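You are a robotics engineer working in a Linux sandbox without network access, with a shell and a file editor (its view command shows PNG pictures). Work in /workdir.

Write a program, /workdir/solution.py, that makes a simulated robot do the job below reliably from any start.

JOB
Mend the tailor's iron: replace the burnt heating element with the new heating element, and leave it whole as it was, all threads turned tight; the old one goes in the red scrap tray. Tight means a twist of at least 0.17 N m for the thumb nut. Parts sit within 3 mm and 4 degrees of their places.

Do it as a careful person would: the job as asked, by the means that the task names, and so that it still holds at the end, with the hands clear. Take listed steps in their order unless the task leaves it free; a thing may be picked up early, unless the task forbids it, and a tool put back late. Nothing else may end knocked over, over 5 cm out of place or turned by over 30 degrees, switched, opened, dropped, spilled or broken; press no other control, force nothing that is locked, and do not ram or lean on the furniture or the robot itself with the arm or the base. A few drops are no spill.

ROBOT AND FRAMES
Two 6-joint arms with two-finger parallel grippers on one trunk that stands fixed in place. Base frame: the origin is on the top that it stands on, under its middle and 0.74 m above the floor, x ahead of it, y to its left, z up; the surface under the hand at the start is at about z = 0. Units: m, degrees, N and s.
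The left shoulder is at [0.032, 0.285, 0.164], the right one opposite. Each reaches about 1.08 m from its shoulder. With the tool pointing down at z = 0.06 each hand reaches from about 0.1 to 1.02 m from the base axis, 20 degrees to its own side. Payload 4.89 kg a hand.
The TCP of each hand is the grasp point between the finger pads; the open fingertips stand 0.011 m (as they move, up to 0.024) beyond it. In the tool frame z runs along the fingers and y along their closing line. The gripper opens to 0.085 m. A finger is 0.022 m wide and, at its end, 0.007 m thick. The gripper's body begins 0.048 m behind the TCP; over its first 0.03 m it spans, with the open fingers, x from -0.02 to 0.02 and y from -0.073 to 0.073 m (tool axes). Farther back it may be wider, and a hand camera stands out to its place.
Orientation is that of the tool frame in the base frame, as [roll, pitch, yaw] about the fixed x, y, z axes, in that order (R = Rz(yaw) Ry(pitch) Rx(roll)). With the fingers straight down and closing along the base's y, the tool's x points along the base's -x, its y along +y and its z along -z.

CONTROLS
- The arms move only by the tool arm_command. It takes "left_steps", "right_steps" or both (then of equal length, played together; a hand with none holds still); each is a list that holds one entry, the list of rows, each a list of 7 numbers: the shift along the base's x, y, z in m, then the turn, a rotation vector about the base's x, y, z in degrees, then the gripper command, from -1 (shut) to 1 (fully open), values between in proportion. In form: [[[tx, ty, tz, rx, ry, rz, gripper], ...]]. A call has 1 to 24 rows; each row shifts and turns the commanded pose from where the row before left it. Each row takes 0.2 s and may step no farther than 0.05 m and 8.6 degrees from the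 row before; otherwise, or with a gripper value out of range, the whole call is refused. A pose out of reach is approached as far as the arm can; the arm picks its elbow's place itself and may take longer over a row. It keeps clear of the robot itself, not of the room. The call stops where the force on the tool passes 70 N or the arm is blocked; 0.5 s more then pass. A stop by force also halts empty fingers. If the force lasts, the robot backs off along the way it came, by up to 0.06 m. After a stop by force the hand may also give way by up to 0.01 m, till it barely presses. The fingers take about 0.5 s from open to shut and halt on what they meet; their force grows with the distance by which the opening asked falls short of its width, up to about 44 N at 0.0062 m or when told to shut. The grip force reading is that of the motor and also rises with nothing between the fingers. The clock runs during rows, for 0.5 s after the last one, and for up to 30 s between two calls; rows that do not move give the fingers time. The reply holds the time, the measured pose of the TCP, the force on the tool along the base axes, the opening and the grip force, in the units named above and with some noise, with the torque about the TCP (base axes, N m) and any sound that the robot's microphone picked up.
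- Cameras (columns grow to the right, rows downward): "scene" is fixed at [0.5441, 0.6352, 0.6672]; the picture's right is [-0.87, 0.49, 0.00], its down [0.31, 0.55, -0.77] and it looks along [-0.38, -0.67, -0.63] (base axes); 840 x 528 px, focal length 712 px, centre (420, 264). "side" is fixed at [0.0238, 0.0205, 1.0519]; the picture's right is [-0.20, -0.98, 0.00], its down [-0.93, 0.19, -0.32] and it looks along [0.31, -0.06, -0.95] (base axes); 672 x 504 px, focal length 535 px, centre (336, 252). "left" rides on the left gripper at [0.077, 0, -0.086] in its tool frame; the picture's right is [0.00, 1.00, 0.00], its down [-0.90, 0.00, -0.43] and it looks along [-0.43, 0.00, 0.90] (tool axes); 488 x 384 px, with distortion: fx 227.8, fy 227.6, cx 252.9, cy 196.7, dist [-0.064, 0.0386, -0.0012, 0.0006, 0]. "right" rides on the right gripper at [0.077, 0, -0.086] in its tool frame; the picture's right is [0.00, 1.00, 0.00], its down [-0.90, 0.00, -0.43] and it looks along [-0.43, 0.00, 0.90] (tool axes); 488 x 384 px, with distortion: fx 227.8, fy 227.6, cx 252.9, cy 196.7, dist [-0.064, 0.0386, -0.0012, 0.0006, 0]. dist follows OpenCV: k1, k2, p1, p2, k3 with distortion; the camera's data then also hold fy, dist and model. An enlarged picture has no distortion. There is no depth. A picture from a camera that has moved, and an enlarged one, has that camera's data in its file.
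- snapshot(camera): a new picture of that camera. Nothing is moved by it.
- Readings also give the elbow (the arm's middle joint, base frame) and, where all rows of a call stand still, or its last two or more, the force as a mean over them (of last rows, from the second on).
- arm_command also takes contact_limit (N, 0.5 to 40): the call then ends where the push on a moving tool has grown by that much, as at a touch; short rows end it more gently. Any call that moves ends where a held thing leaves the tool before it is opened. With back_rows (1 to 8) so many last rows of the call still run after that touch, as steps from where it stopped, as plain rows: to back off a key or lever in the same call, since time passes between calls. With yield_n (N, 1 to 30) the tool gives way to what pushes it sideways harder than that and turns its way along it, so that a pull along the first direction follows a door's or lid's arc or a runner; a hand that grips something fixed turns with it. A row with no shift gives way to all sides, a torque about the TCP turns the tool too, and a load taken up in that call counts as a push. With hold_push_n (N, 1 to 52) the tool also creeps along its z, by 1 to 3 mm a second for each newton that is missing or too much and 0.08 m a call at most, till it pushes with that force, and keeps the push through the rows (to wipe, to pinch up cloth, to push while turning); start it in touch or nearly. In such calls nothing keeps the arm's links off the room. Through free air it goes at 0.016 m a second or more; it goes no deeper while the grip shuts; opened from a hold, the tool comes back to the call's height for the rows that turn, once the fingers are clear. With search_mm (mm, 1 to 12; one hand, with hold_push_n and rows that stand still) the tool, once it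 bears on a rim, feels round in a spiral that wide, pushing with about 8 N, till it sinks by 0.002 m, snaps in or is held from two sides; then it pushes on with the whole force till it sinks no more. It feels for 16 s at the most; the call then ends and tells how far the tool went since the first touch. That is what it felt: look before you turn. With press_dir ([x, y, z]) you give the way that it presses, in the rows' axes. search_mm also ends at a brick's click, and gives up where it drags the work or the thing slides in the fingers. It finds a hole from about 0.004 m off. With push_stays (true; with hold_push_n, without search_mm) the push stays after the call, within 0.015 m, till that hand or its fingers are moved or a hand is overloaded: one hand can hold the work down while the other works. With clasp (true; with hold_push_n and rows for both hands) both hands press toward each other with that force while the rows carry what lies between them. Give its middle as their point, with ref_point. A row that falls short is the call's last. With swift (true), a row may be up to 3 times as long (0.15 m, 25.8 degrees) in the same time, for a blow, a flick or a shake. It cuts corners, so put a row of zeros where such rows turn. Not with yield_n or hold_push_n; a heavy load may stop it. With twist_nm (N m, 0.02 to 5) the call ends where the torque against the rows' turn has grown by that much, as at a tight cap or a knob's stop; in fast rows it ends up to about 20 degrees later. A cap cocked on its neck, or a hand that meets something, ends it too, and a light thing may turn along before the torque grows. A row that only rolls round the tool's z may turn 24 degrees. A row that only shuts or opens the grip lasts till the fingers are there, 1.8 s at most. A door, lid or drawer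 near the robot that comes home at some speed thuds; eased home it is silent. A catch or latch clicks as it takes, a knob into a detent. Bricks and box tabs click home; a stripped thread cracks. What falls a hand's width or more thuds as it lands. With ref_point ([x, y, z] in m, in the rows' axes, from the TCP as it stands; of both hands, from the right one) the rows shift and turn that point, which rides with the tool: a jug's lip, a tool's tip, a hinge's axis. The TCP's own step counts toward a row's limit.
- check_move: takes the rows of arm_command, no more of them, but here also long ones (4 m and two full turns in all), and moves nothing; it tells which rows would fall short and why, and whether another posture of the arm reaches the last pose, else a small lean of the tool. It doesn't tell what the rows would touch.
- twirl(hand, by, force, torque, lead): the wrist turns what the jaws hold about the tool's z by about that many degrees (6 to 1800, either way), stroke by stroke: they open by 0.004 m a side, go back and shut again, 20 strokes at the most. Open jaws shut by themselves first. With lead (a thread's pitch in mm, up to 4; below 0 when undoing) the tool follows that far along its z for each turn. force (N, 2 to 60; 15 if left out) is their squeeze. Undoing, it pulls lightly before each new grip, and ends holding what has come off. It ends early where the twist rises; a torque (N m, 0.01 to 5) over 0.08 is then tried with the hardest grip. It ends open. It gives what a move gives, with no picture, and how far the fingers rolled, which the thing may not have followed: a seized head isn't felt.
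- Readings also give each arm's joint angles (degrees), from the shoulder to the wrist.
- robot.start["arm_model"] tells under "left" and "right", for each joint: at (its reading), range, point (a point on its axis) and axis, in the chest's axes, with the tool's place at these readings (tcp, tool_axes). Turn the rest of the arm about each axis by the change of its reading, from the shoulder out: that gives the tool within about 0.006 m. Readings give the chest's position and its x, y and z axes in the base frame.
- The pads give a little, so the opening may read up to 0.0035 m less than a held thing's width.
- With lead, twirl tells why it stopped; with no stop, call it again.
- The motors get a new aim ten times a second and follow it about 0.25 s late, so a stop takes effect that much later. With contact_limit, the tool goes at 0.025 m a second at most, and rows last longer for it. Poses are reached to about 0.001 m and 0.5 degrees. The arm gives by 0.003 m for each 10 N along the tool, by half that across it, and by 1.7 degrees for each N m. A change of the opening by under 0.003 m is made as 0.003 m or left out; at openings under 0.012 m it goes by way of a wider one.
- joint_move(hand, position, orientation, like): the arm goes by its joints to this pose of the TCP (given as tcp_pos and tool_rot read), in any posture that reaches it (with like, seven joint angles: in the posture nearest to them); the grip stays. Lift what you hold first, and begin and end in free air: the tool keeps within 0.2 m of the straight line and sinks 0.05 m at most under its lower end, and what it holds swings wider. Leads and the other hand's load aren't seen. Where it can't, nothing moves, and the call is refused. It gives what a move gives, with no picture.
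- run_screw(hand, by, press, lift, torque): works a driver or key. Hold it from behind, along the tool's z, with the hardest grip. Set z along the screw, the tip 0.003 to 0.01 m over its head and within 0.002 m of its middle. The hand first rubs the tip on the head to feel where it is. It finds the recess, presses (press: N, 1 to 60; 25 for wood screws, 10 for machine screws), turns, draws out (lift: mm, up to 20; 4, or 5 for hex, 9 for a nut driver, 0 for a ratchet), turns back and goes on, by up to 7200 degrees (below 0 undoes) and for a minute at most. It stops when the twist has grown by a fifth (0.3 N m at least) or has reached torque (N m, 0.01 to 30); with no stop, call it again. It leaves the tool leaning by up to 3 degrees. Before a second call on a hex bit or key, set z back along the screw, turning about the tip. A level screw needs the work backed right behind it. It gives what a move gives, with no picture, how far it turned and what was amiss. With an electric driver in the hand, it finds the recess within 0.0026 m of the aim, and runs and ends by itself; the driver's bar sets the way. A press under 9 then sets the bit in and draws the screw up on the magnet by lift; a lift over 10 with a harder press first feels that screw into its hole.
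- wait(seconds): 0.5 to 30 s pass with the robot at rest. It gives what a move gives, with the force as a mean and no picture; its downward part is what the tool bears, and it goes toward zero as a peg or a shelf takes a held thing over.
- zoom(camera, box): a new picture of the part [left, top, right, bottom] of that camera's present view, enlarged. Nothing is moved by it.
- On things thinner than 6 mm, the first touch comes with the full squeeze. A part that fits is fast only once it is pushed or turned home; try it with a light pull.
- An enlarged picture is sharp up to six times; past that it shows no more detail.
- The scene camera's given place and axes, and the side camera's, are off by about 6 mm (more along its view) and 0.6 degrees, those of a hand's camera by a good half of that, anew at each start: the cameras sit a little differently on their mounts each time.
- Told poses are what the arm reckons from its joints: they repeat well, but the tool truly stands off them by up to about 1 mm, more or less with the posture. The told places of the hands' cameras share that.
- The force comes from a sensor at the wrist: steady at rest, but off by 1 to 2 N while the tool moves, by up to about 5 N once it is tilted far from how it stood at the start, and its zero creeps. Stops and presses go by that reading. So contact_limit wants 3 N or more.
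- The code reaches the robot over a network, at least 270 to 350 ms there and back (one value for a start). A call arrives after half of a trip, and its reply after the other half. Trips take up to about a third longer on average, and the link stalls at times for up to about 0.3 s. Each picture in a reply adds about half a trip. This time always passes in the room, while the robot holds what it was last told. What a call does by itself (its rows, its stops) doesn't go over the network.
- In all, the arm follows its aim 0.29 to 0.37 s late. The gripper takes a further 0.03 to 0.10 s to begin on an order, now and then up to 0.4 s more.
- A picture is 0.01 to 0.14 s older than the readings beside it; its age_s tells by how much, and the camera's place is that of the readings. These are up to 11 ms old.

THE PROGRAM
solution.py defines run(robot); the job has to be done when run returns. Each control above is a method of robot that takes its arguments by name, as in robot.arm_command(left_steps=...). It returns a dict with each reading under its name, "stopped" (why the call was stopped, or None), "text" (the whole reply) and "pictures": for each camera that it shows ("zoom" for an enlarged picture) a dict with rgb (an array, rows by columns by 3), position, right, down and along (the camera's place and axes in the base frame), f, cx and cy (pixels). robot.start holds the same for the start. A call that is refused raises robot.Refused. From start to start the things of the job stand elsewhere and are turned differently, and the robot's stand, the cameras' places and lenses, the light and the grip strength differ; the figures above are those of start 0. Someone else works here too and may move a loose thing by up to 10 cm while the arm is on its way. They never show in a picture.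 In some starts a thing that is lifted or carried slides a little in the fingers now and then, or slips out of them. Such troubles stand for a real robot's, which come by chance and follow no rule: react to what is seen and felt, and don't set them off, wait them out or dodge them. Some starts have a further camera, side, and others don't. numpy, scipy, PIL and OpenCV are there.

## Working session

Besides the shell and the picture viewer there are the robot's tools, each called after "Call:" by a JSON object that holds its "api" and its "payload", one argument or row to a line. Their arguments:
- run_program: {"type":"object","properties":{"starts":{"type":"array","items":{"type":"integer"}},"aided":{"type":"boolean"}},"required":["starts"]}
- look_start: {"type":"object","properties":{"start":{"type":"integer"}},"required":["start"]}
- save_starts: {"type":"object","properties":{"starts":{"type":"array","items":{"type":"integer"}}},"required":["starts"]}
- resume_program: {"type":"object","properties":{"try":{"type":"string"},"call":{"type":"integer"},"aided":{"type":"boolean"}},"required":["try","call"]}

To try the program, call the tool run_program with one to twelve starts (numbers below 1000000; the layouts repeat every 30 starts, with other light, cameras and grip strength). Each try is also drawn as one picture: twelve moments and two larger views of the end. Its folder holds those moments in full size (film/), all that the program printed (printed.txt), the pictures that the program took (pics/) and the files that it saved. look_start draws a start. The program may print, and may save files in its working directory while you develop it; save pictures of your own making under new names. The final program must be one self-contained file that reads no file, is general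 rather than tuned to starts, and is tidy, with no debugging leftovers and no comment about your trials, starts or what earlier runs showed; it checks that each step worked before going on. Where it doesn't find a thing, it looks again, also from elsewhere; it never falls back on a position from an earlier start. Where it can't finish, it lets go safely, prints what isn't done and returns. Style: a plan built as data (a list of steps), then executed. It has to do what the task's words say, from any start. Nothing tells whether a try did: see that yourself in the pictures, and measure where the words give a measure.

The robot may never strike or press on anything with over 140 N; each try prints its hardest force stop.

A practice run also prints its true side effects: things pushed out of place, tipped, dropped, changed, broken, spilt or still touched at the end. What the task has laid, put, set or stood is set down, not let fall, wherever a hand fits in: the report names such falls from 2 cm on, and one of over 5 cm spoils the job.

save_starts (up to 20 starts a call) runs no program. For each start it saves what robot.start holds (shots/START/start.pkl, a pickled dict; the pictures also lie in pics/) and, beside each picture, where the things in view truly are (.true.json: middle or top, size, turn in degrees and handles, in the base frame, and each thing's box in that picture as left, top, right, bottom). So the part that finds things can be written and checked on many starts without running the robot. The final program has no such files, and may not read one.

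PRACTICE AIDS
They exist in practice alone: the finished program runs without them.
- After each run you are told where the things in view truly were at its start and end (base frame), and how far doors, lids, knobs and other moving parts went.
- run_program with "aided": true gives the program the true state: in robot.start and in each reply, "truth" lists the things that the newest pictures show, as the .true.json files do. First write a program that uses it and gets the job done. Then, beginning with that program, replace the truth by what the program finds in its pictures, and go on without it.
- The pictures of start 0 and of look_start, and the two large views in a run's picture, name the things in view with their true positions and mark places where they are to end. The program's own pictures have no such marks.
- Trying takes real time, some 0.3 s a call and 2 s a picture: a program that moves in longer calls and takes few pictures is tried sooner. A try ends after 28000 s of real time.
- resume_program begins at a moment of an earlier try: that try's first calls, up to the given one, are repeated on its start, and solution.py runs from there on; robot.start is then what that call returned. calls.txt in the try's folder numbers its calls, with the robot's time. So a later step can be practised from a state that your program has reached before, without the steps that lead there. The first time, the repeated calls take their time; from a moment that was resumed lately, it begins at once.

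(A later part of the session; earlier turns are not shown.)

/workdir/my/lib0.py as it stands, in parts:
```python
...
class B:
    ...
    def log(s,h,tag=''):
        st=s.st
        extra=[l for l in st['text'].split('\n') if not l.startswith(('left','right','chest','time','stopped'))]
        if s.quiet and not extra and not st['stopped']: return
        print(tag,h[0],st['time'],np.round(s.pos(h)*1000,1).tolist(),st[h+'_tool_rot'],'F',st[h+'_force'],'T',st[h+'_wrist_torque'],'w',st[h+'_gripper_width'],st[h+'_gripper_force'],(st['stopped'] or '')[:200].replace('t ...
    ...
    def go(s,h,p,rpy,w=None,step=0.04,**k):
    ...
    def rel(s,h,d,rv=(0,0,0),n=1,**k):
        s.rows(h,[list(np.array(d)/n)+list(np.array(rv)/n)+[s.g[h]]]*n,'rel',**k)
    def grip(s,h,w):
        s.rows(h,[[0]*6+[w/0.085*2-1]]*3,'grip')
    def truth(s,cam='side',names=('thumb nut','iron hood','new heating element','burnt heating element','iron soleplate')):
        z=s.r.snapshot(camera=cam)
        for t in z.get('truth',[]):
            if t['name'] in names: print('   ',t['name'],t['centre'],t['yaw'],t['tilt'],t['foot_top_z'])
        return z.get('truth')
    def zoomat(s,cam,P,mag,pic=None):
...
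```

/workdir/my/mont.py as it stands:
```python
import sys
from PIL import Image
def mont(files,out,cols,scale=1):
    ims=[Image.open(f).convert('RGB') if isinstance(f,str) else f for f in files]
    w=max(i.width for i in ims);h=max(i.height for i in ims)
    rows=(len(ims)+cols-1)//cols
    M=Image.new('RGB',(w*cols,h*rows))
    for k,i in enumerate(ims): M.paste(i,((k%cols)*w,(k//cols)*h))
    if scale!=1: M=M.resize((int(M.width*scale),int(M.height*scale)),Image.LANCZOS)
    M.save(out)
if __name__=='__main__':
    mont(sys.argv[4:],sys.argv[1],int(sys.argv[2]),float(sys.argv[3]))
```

Call:
{"api": "resume_program", "payload": {
  "try": "007_start0",
  "call": 83,
  "aided": true
}}

```text
start 0: the program ran to its end; ended at 337 s after 33 calls; force stops 0; side effects: none; picture: runs/008_start0/film.png
truly, at the start (base frame, m): new heating element middle [0.265, -0.315, 0.024], turned -99.0 degrees; iron hood middle [0.24, -0.026, 0.076], turned -90.0 degrees; thumb nut middle [0.24, 0.076, 0.071], turned -90.0 degrees; thumb nut middle [0.24, -0.112, 0.071], turned -90.0 degrees; red scrap tray inside top [0.305, 0.245, 0.004], turned -90.0 degrees; leaflet middle [0.531, -0.128, 0.133], turned -90.0 degrees; scrap tray middle [0.305, 0.245, 0.014], turned -90.0 degrees
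truly, at the end (base frame, m): new heating element middle [0.265, -0.315, 0.024], turned -99.0 degrees; iron hood middle [0.591, 0.281, 0.05], turned -90.0 degrees; thumb nut middle [0.36, 0.039, 0.009], turned 142.0 degrees; thumb nut middle [0.359, -0.061, 0.009], turned 146.0 degrees; burnt heating element middle [0.24, -0.034, 0.038], turned -90.0 degrees; red scrap tray inside top [0.305, 0.245, 0.004], turned -90.0 degrees; iron soleplate middle [0.24, -0.036, 0.043], turned -90.0 degrees; scrap tray middle [0.305, 0.245, 0.014], turned -90.0 degrees; element rest middle [0.28, -0.29, 0.007], turned -90.0 degrees; leaflet middle [0.544, -0.129, 0.133], turned -94.0 degrees
 [-0.04, -0.05, 0.0] w 0.0605 0.0  
go l 297.1 [239.4, -18.4, 200.2] [-179.7, -0.1, 90.1] F [-0.2, 0.2, 0.5] T [-0.02, -0.02, 0.02] w 0.0605 0.1  
go l 302.0 [240.3, -18.3, 117.4] [-179.8, 0.0, 90.1] F [-0.2, 0.2, 0.6] T [-0.01, -0.03, 0.0] w 0.0605 0.0  
grip l 304.0 [240.1, -18.2, 117.7] [-179.9, 0.0, 90.1] F [-1.8, 0.2, 2.7] T [0.23, -0.1, -0.01] w 0.0277 43.7  
rel l 306.6 [240.0, -18.1, 119.0] [-179.8, 0.0, 90.1] F [-0.3, 0.1, -2.8] T [-0.05, -0.06, 0.0] w 0.0277 43.9  
rel l 308.0 [240.3, -18.2, 124.5] [-179.8, 0.0, 90.1] F [-0.2, 0.3, -4.2] T [-0.04, -0.07, -0.01] w 0.0277 44.1  
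rel l 309.4 [240.7, -18.2, 129.5] [-179.8, 0.0, 90.1] F [-0.2, 0.4, -4.9] T [-0.05, -0.03, -0.02] w 0.0277 43.5  
rel l 310.8 [240.6, -18.1, 133.8] [-179.8, 0.0, 90.1] F [-0.6, -0.2, -5.0] T [0.04, -0.08, -0.02] w 0.0277 43.6  
rel l 313.0 [239.8, -17.9, 194.0] [-179.8, 0.0, 90.1] F [0.0, 0.1, -4.8] T [-0.01, 0.01, -0.01] w 0.0277 44.2  
    new heating element [0.265, -0.315, 0.024] -99.0 4 [0.007, 0.04]
    iron hood [0.24, -0.027, 0.151] -90.0 0 [0.101, 0.201]
    thumb nut [0.36, 0.039, 0.009] 142.0 0 [0.0, 0.018]
    thumb nut [0.359, -0.061, 0.009] 146.0 0 [0.0, 0.018]
    burnt heating element [0.24, -0.034, 0.038] -90.0 0 [0.026, 0.051]
    iron soleplate [0.24, -0.036, 0.043] -90.0 0 [0.012, 0.074]
go l 318.2 [590.6, 290.9, 193.3] [-179.8, 0.0, 90.1] F [-0.3, 0.2, -4.6] T [-0.02, -0.05, 0.02] w 0.0277 44.1  
go l 319.8 [590.4, 289.6, 106.4] [-179.8, 0.0, 90.1] F [-1.0, -0.3, -4.5] T [0.03, -0.15, 0.01] w 0.0277 43.6  
go l 322.9 [590.3, 290.1, 91.4] [-180.0, -0.2, 90.1] F [-0.2, 0.0, -4.2] T [0.0, -0.04, 0.0] w 0.0277 43.7 stopped in row 11 (left hand): touch; online 
grip l 324.8 [590.5, 290.1, 91.6] [179.9, -0.2, 90.1] F [-0.4, 0.2, 0.0] T [0.0, -0.06, 0.0] w 0.0598 0.2  
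go l 326.5 [589.9, 290.2, 251.1] [179.8, -0.2, 90.1] F [-0.3, 0.3, -0.5] T [-0.02, -0.04, -0.02] w 0.0598 0.0  
    new heating element [0.265, -0.315, 0.024] -99.0 4 [0.007, 0.04]
    iron hood [0.591, 0.281, 0.05] -90.0 0 [0.0, 0.099]
    thumb nut [0.36, 0.039, 0.009] 142.0 0 [0.0, 0.018]
    thumb nut [0.359, -0.061, 0.009] 146.0 0 [0.0, 0.018]
    burnt heating element [0.24, -0.034, 0.038] -90.0 0 [0.026, 0.051]
    iron soleplate [0.24, -0.036, 0.043] -90.0 0 [0.012, 0.074]
go r 329.9 [320.6, -19.2, 159.0] [180.0, 0.0, 179.7] F [-0.4, 0.6, 0.2] T [-0.06, -0.08, 0.0] w 0.0853 0.0  
go r 333.9 [240.0, -19.5, 129.2] [179.8, 0.0, 179.6] F [0.0, 0.4, 0.8] T [-0.05, -0.02, 0.01] w 0.0853 0.1
```

```bash
cd /workdir; d=$(ls -d runs/* | tail -1); head -8 $d/printed.txt; ls $d/pics/*.png; python3 my/mont.py my/a.png 4 1 $(ls runs/007_start0/pics/*.png | grep -v "000_\|side" | head -3) $(ls $d/pics/*.png | grep -v "000_\|side" | tail -14)
```

```text
go r 291.9 [330.1, -250.1, 249.5] [179.5, 0.0, 179.6] F [0.2, 0.6, 0.7] T [-0.08, 0.03, -0.01] w 0.0403 0.1  
go l 295.3 [239.8, -18.3, 330.0] [-179.9, -0.2, 90.0] F [-0.2, 0.3, 0.2] T [-0.04, -0.05, 0.0] w 0.0605 0.0  
go l 297.1 [239.4, -18.4, 200.2] [-179.7, -0.1, 90.1] F [-0.2, 0.2, 0.5] T [-0.02, -0.02, 0.02] w 0.0605 0.1  
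go l 302.0 [240.3, -18.3, 117.4] [-179.8, 0.0, 90.1] F [-0.2, 0.2, 0.6] T [-0.01, -0.03, 0.0] w 0.0605 0.0  
grip l 304.0 [240.1, -18.2, 117.7] [-179.9, 0.0, 90.1] F [-1.8, 0.2, 2.7] T [0.23, -0.1, -0.01] w 0.0277 43.7  
rel l 306.6 [240.0, -18.1, 119.0] [-179.8, 0.0, 90.1] F [-0.3, 0.1, -2.8] T [-0.05, -0.06, 0.0] w 0.0277 43.9  
rel l 308.0 [240.3, -18.2, 124.5] [-179.8, 0.0, 90.1] F [-0.2, 0.3, -4.2] T [-0.04, -0.07, -0.01] w 0.0277 44.1  
rel l 309.4 [240.7, -18.2, 129.5] [-179.8, 0.0, 90.1] F [-0.2, 0.4, -4.9] T [-0.05, -0.03, -0.02] w 0.0277 43.5  
runs/008_start0/pics/112_side.png
runs/008_start0/pics/116_left.png
runs/008_start0/pics/120_left.png
runs/008_start0/pics/121_zoom.png
runs/008_start0/pics/127_left.png
runs/008_start0/pics/128_zoom.png
runs/008_start0/pics/129_side.png
runs/008_start0/pics/136_left.png
runs/008_start0/pics/137_side.png
runs/008_start0/pics/139_right.png
runs/008_start0/pics/140_zoom.png
runs/008_start0/pics/141_zoom.png
runs/008_start0/pics/142_zoom.png
runs/008_start0/pics/144_right.png
runs/008_start0/pics/145_zoom.png
runs/008_start0/pics/146_zoom.png
runs/008_start0/pics/148_zoom.png
```

View /workdir/my/a.png

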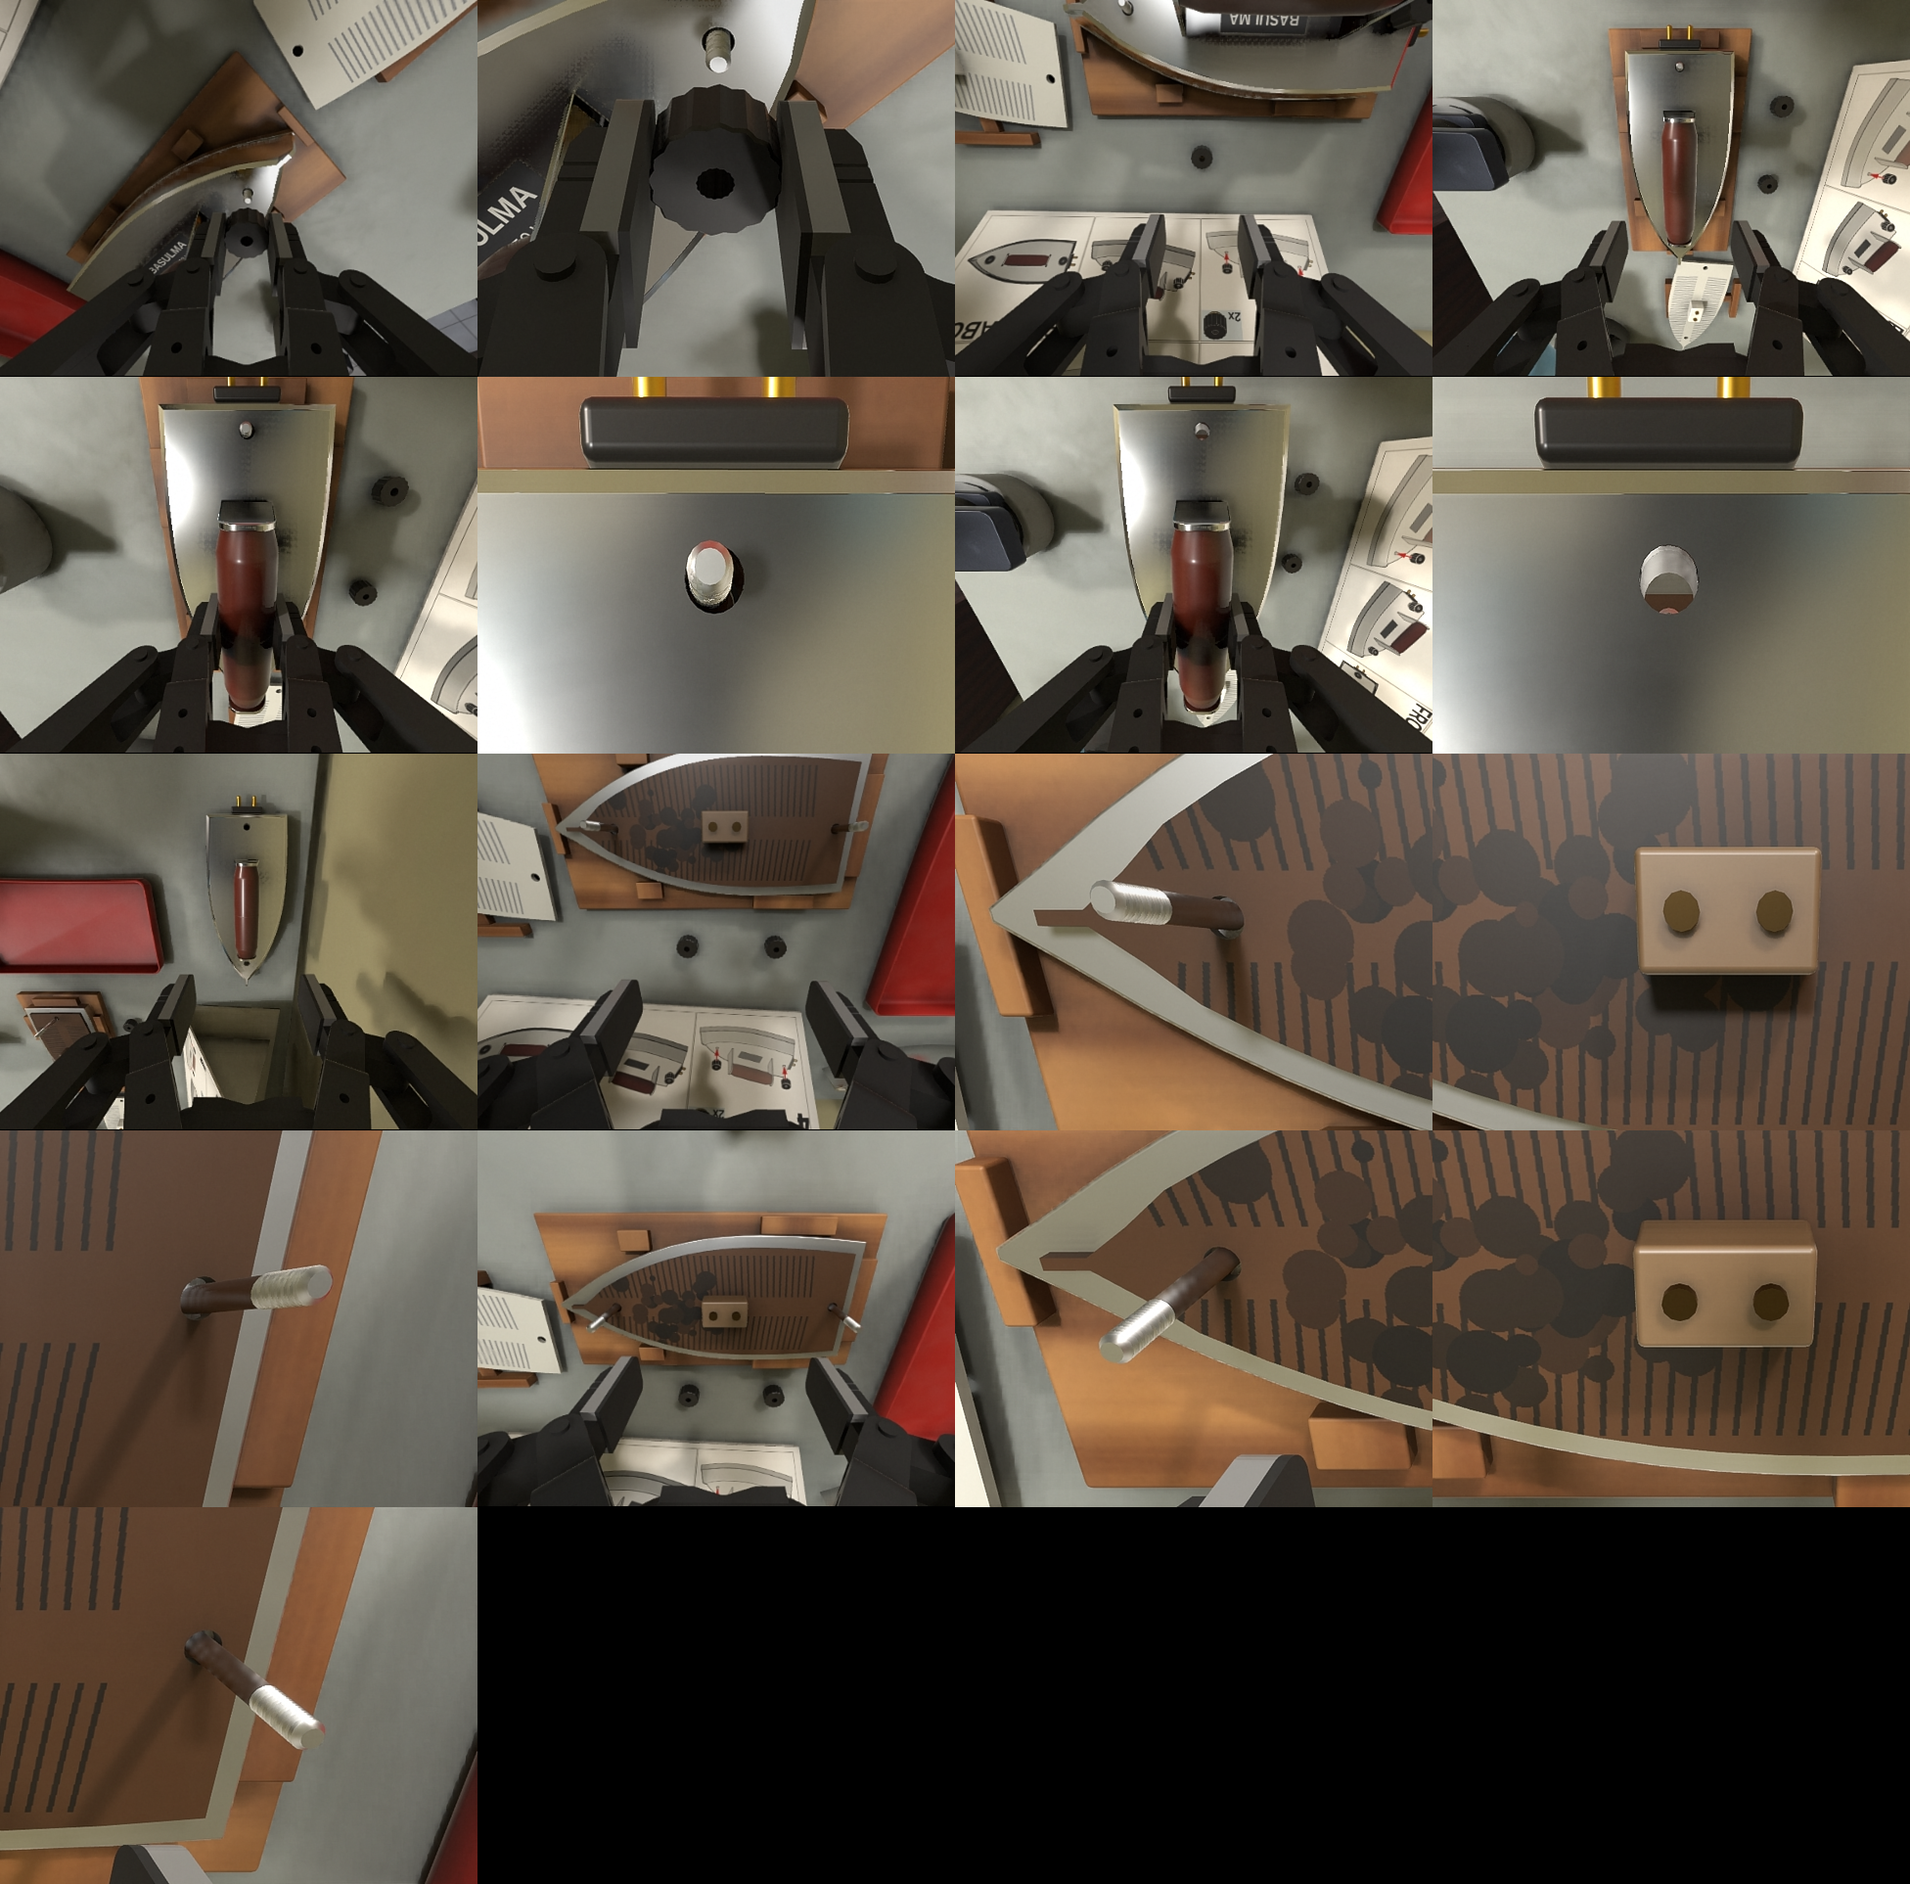

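```bash
cd /workdir
cat > my/e.py <<'E'
def view(b,h,P,yaw,height,mag,back=0.0,tilt=0):
    R=Rot.from_euler('xyz',[180,0,yaw],degrees=True)*Rot.from_euler('y',tilt,degrees=True)
    cam=np.array(P)+[0,0,height]+back*np.array([np.cos(np.radians(yaw)),np.sin(np.radians(yaw)),0])
    b.go(h,cam-R.apply([0.077,0,-0.086]),R)
    if mag: b.zoomat(h,P,mag)
def run(robot):
    b=B(robot); h='right'; b.quiet=True
    b.go(h,[0.33,-0.3,0.3],180,w=0.085)
    h='left'
    b.go(h,[0.24,-0.018,0.33],90,w=0.06)
    b.go(h,[0.24,-0.018,0.2],90,w=0.06)
    b.go(h,[0.24,-0.018,0.117],90,step=0.01)
    b.grip(h,0)
    b.rel(h,[0,0,0.06],n=8)
    b.go(h,[0.33,0.12,0.177],90)
    b.go(h,[0.36,0.34,0.16],90)
    b.go(h,[0.54,0.34,0.15],90)
    b.go(h,[0.54,0.34,0.1],90)
    b.go(h,[0.54,0.34,0.08],90,step=0.002,contact_limit=6)
    b.grip(h,0.085)
    b.go(h,[0.54,0.34,0.25],90)
    H=np.array([0.54,0.335,0.06])
    for yaw,back in((180,0.0),(180,0.1),(90,0.0),(90,0.15),(135,0.1)):
        view(b,h,H,yaw,0.27,1.7,back,10)
    view(b,h,H+[0,0.08,0],180,0.22,2.5,0,20)
    view(b,h,H+[0,-0.08,0],180,0.22,2.5,0,20)
    view(b,h,H,180,0.10,1.6,0.25,-35)
    b.go(h,[0.45,0.4,0.35],180)
    h='right'
    S=np.array([0.24,-0.03,0.03])
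    for yaw,back in((180,0.0),(180,0.1),(270,0.0),(270,0.15),(350,0.05),(260,0.05),(170,0.05),(100,0.05)):
        view(b,h,S,yaw,0.28,1.5,back,10)
    b.quiet=False
    b.go(h,[0.24,-0.019,0.11],180,w=0.055)
    b.go(h,[0.24,-0.019,0.04],180,step=0.003,contact_limit=4)
    b.rel(h,[0,0,0.003])
    b.grip(h,0)
    robot.zoom(camera=h,box=[0,0,488,384])
    for i in range(3): b.rel(h,[0,0,0.02],n=5)
    robot.zoom(camera=h,box=[0,0,488,384])
    b.go(h,[0.305,0.245,0.11],270)
    b.go(h,[0.305,0.245,0.045],270)
    b.go(h,[0.305,0.245,0.02],270,step=0.002,contact_limit=4)
    b.grip(h,0.06)
    b.quiet=True
    b.go(h,[0.305,0.245,0.15],270,w=0.085)
    for yaw,back in((270,0.0),(180,0.05)): view(b,h,[0.305,0.245,0.01],yaw,0.28,1.5,back,10)
    E=np.array([0.265,-0.315,0.02])
    b.go(h,[0.32,-0.1,0.25],180)
    for yaw,back in((90,0.15),(180,0.0),(270,0.0),(330,0.12),(180,-0.02)): view(b,h,E,yaw,0.25,1.8,back,10)
    for d in(-0.07,0,0.07): b.zoomat(h,E+[0.16*d,d,0],4)
    print(b.truth())
E
cat my/lib0.py my/e.py > solution.py
```

```text
(no output)
```

Call:
{"api": "resume_program", "payload": {
  "try": "007_start0",
  "call": 83,
  "aided": true
}}

```text
start 0: the program ran to its end; ended at 432 s after 79 calls; force stops 1, the hardest at 96 N; side effects: none; picture: runs/009_start0/film.png
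truly, at the start (base frame, m): new heating element middle [0.265, -0.315, 0.024], turned -99.0 degrees; iron hood middle [0.24, -0.026, 0.076], turned -90.0 degrees; thumb nut middle [0.24, 0.076, 0.071], turned -90.0 degrees; thumb nut middle [0.24, -0.112, 0.071], turned -90.0 degrees; red scrap tray inside top [0.305, 0.245, 0.004], turned -90.0 degrees; leaflet middle [0.531, -0.128, 0.133], turned -90.0 degrees; scrap tray middle [0.305, 0.245, 0.014], turned -90.0 degrees
truly, at the end (base frame, m): new heating element middle [0.265, -0.315, 0.024], turned -99.0 degrees; iron hood middle [0.241, -0.028, 0.076], turned -90.0 degrees; thumb nut middle [0.36, 0.039, 0.009], turned 142.0 degrees; thumb nut middle [0.359, -0.061, 0.009], turned 146.0 degrees; red scrap tray inside top [0.298, 0.245, 0.004], turned -90.0 degrees; element rest middle [0.28, -0.29, 0.007], turned -90.0 degrees; leaflet middle [0.531, -0.128, 0.133], turned -90.0 degrees; iron soleplate middle [0.241, -0.036, 0.043], turned -89.0 degrees; valve weight middle [0.295, 0.57, 0.027], turned -90.0 degrees; scrap tray middle [0.298, 0.245, 0.014], turned -90.0 degrees; handwheel middle [0.215, 0.57, 0.022], turned -90.0 degrees; fittings board middle [0.255, 0.605, 0.009], turned -90.0 degrees
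 -0.01] w 0.0853 0.1  ['hardest press of base, trunk or arm so far: 37 N', 'stops so far: 3, the hardest at 96 N']
go r 423.3 [316.1, -344.9, 171.9] [-179.7, -9.9, -29.7] F [0.1, 1.0, 0.4] T [-0.1, 0.02, -0.03] w 0.0853 0.0  ['hardest press of base, trunk or arm so far: 37 N', 'stops so far: 3, the hardest at 96 N']
go r 428.6 [346.1, -315.1, 171.9] [-179.7, -9.7, -179.7] F [-0.6, 1.0, 0.6] T [-0.13, -0.12, 0.04] w 0.0853 0.0  ['hardest press of base, trunk or arm so far: 37 N', 'stops so far: 3, the hardest at 96 N']
    new heating element [0.265, -0.315, 0.024] -99.0 4 [0.007, 0.04]
    iron hood [0.241, -0.028, 0.076] -90.0 0 [0.026, 0.125]
    thumb nut [0.36, 0.039, 0.009] 142.0 0 [0.0, 0.018]
    thumb nut [0.359, -0.061, 0.009] 146.0 0 [0.0, 0.018]
    iron soleplate [0.241, -0.036, 0.043] -89.0 0 [0.012, 0.074]
[{'name': 'new heating element', 'centre': [0.265, -0.315, 0.024], 'size': [0.238, 0.098, 0.024], 'yaw': -99.0, 'tilt': 4, 'foot_top_z': [0.007, 0.04]}, {'name': 'iron hood', 'centre': [0.241, -0.028, 0.076], 'size': [0.275, 0.114, 0.099], 'yaw': -90.0, 'tilt': 0, 'foot_top_z': [0.026, 0.125]}, {'name': 'thumb nut', 'centre': [0.36, 0.039, 0.009], 'size': [0.024, 0.024, 0.018], 'yaw': 142.0, 'tilt': 0, 'foot_top_z': [0.0, 0.018]}, {'name': 'thumb nut', 'centre': [0.359, -0.061, 0.009], 'size': [0.024, 0.024, 0.018], 'yaw': 146.0, 'tilt': 0, 'foot_top_z': [0.0, 0.018]}, {'name': 'red scrap tray inside', 'top': [0.298, 0.245, 0.004], 'size': [0.144, 0.284], 'yaw': -90.0}, {'name': 'element rest', 'centre': [0.28, -0.29, 0.007], 'size': [0.09, 0.132, 0.014], 'yaw': -90.0, 'tilt': 0, 'foot_top_z': [0.0, 0.014]}, {'name': 'leaflet', 'centre': [0.531, -0.128, 0.133], 'size': [0.42, 0.193, 0.265], 'yaw': -90.0, 'tilt': 0, 'foot_top_z': [0.0, 0.265]}, {'name': 'iron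 soleplate', 'centre': [0.241, -0.036, 0.043], 'size': [0.26, 0.116, 0.062], 'yaw': -89.0, 'tilt': 0, 'foot_top_z': [0.012, 0.074]}, {'name': 'valve weight', 'centre': [0.295, 0.57, 0.027], 'size': [0.028, 0.028, 0.033], 'yaw': -90.0, 'tilt': 0, 'foot_top_z': [0.01, 0.043]}, {'name': 'scrap tray', 'centre': [0.298, 0.245, 0.014], 'size': [0.15, 0.29, 0.028], 'yaw': -90.0, 'tilt': 0, 'foot_top_z': [0.0, 0.028]}, {'name': 'handwheel', 'centre': [0.215, 0.57, 0.022], 'size': [0.04, 0.04, 0.023], 'yaw': -90.0, 'tilt': 0, 'foot_top_z': [0.01, 0.033]}, {'name': 'fittings board', 'centre': [0.255, 0.605, 0.009], 'size': [0.13, 0.15, 0.017], 'yaw': -90.0, 'tilt': 0, 'foot_top_z': [0.0, 0.017]}]
```

```bash
cd /workdir; d=$(ls -d runs/* | tail -1); head -18 $d/printed.txt | cut -c1-250; ls $d/pics/*zoom.png | xargs -n1 basename | tr '\n' ' '; python3 my/mont.py my/a.png 6 0.65 $d/pics/*zoom.png
```

```text
rel l 304.4 [239.9, -18.1, 164.0] [-179.8, 0.3, 90.0] F [-0.7, 0.4, 0.1] T [-0.04, -0.08, -0.03] w 0.0 33.0 stopped in row 7 (left hand): the held thing left the tool; the commanded pose is now the measured one 
go l 337.6 [561.6, 407.4, 181.4] [-179.6, -18.9, 174.3] F [0.0, -0.7, 0.3] T [0.14, 0.0, -0.04] w 0.0853 0.0 stopped in row 6 (left hand): the arm was blocked (hand on something outside); the commanded pose is now the measured one ['the left wrist le
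go l 340.6 [558.0, 336.5, 178.0] [179.7, -19.5, 177.3] F [0.0, -0.6, 0.2] T [0.12, -0.01, -0.05] w 0.0853 0.1 stopped in row 4 (left hand): the arm was blocked; the commanded pose is now the measured one ['the left wrist leant on something, up to 74 
go l 343.6 [405.0, 335.6, 134.7] [180.0, 34.2, -179.8] F [0.1, 1.4, -0.6] T [-0.13, -0.06, -0.06] w 0.0853 0.1  ['hardest press of base, trunk or arm so far: 37 N', 'stops so far: 2']
go l 346.4 [452.0, 399.8, 351.0] [179.9, -1.0, -180.0] F [-0.3, 0.0, -0.2] T [0.0, -0.05, 0.01] w 0.0853 0.0  ['hardest press of base, trunk or arm so far: 37 N', 'stops so far: 2']
go r 349.0 [301.0, -29.1, 211.1] [180.0, -10.1, 179.7] F [-0.8, -0.2, 0.5] T [0.04, -0.14, 0.02] w 0.0853 0.0  ['hardest press of base, trunk or arm so far: 37 N', 'stops so far: 2']
go r 351.3 [201.1, -29.6, 211.9] [179.8, -9.9, 179.7] F [-0.2, 0.6, 0.3] T [-0.08, -0.04, 0.02] w 0.0853 0.0  ['hardest press of base, trunk or arm so far: 37 N', 'stops so far: 2']
go r 355.2 [241.8, 32.1, 211.7] [-179.9, -10.3, -90.2] F [-0.3, -0.1, 0.4] T [0.04, -0.08, 0.0] w 0.0853 0.1  ['hardest press of base, trunk or arm so far: 37 N', 'stops so far: 2']
go r 357.5 [241.5, -117.9, 211.5] [-179.9, -10.0, -90.3] F [-0.6, 0.4, 0.6] T [-0.04, -0.09, 0.01] w 0.0853 0.0  ['hardest press of base, trunk or arm so far: 37 N', 'stops so far: 2']
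go r 361.3 [230.5, -27.0, 211.4] [179.9, -9.9, -10.1] F [0.1, 0.3, 0.2] T [-0.02, -0.01, -0.01] w 0.0853 0.0  ['hardest press of base, trunk or arm so far: 37 N', 'stops so far: 2']
go r 365.2 [242.7, -18.4, 211.7] [-179.9, -10.1, -100.5] F [-1.2, -0.1, 0.1] T [0.02, -0.18, 0.02] w 0.0853 0.1  ['hardest press of base, trunk or arm so far: 37 N', 'stops so far: 2']
go r 369.1 [251.8, -31.8, 211.3] [-179.9, -10.1, 169.5] F [-0.8, 0.9, 0.3] T [-0.12, -0.13, 0.03] w 0.0853 0.1  ['hardest press of base, trunk or arm so far: 37 N', 'stops so far: 2']
go r 372.4 [243.2, -40.7, 211.5] [-179.8, -10.2, 99.6] F [-0.4, 0.8, 0.2] T [-0.11, -0.03, 0.01] w 0.0853 0.0  ['hardest press of base, trunk or arm so far: 37 N', 'stops so far: 2']
go r 376.4 [236.3, -21.1, 144.3] [-178.7, -0.8, 169.9] F [-1.0, 0.2, 4.9] T [-0.03, -0.06, -0.03] w 0.0562 1.3 stopped in row 11 (right hand): the force on the tool passed its limit at 96 N (the readings are from after the stop); the commanded pose i
go r 377.7 [235.5, -20.7, 145.3] [-179.3, -0.9, 170.3] F [-0.2, 0.8, 0.8] T [-0.09, -0.04, 0.0] w 0.0551 0.2 stopped in row 2 (right hand): touch; online ['hardest press of base, trunk or arm so far: 37 N', 'stops so far: 3, the hardest at 96 N']
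rel r 378.9 [235.5, -20.7, 148.5] [-179.2, -0.8, 170.8] F [-0.2, 0.6, 0.2] T [-0.06, -0.04, 0.0] w 0.0551 0.0  ['hardest press of base, trunk or arm so far: 37 N', 'stops so far: 3, the hardest at 96 N']
grip r 380.9 [235.9, -21.1, 148.8] [-178.8, -1.0, 170.8] F [-0.5, -0.2, 2.8] T [-0.03, -0.02, 0.0] w 0.0 35.5  ['hardest press of base, trunk or arm so far: 37 N', 'stops so far: 3, the hardest at 96 N']
rel r 383.6 [235.7, -21.4, 168.0] [-178.8, -1.0, 170.8] F [-0.3, 0.5, -0.2] T [-0.05, -0.05, 0.0] w 0.0 35.4  ['hardest press of base, trunk or arm so far: 37 N', 'stops so far: 3, the hardest at 96 N']
130_zoom.png 132_zoom.png 134_zoom.png 136_zoom.png 138_zoom.png 140_zoom.png 143_zoom.png 145_zoom.png 148_zoom.png 150_zoom.png 152_zoom.png 154_zoom.png 157_zoom.png 159_zoom.png 161_zoom.png 163_zoom.png 169_zoom.png 173_zoom.png 181_zoom.png 183_zoom.png 186_zoom.png 188_zoom.png 190_zoom.png 193_zoom.png 195_zoom.png 196_zoom.png 197_zoom.png 198_zoom.png 
```

View /workdir/my/a.png

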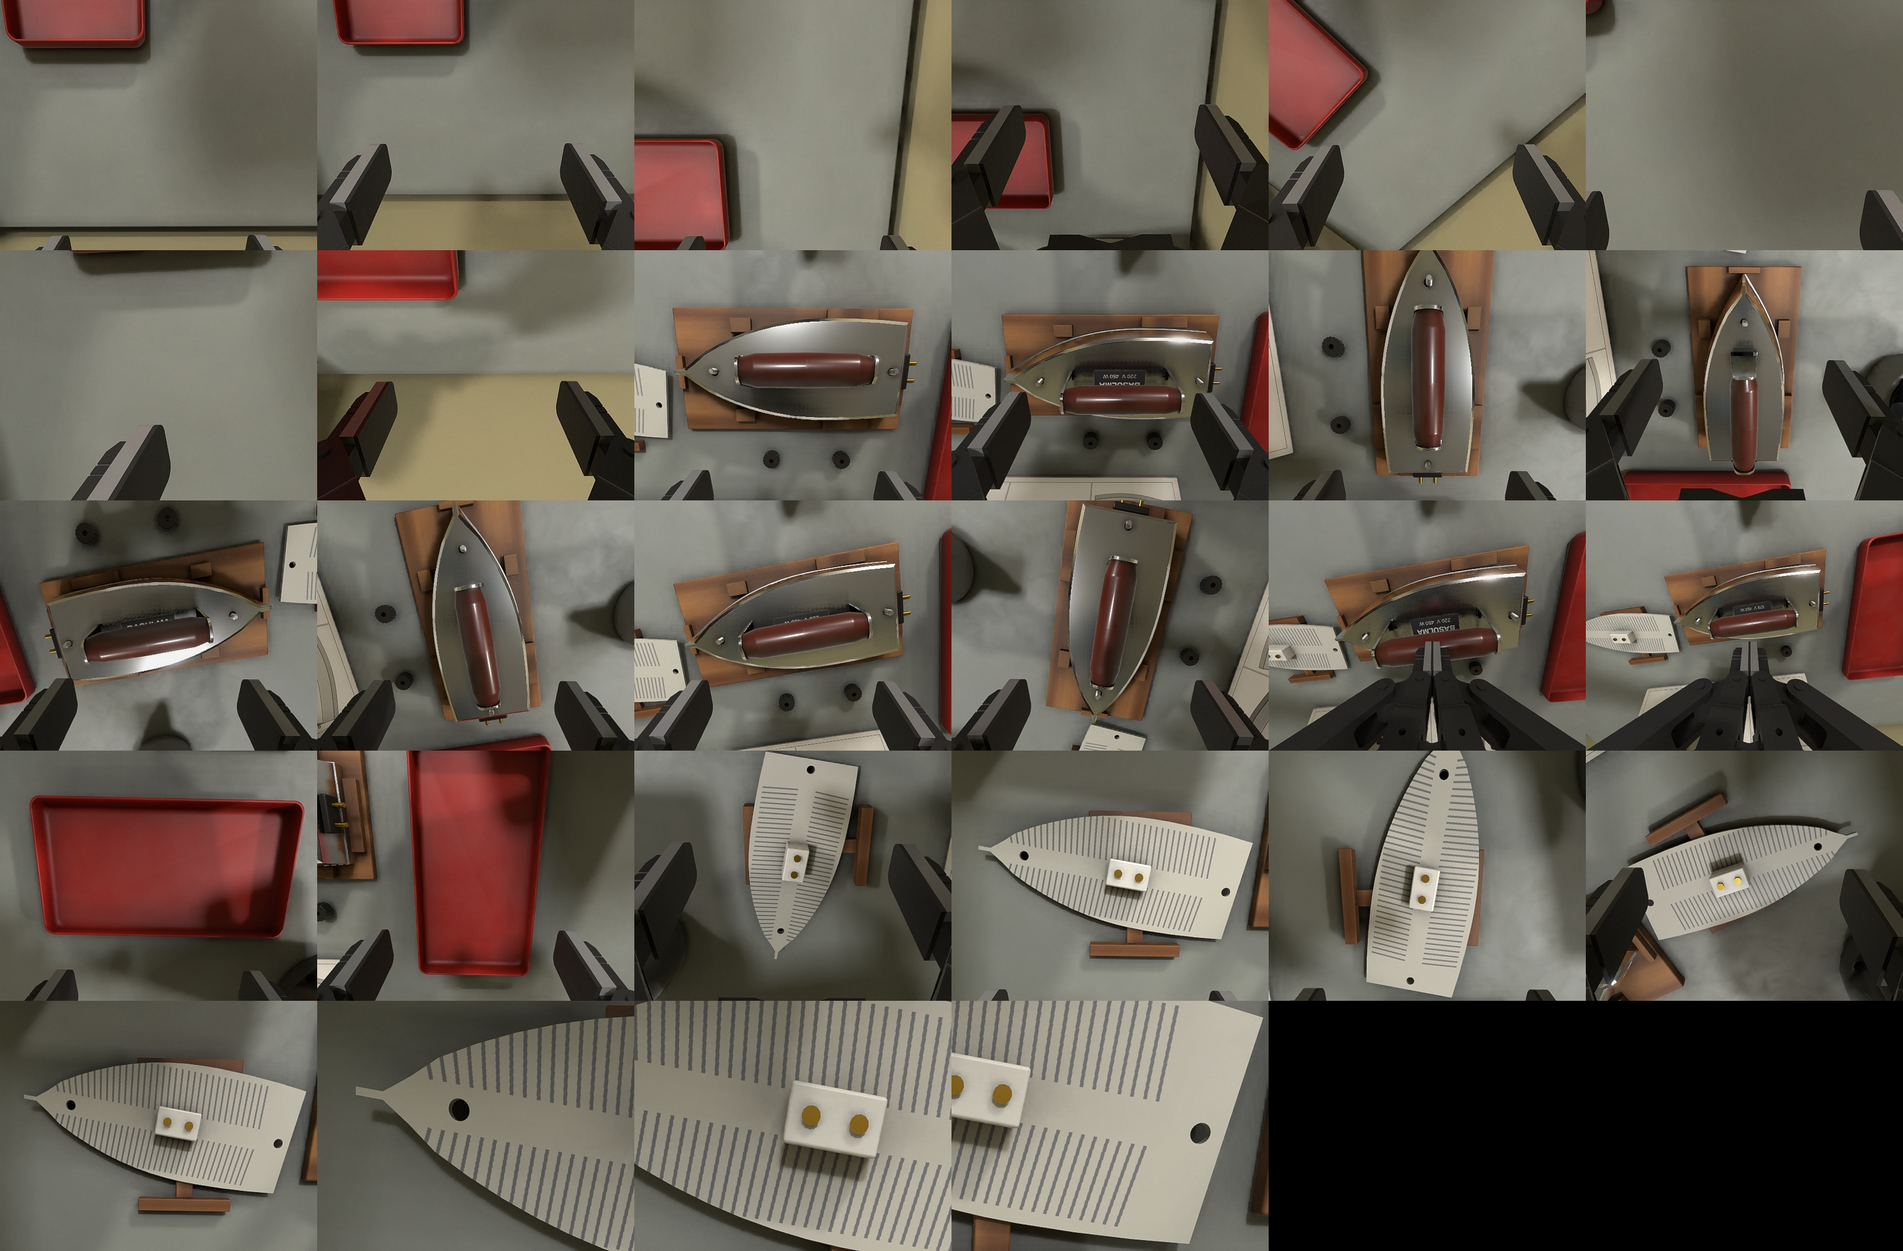

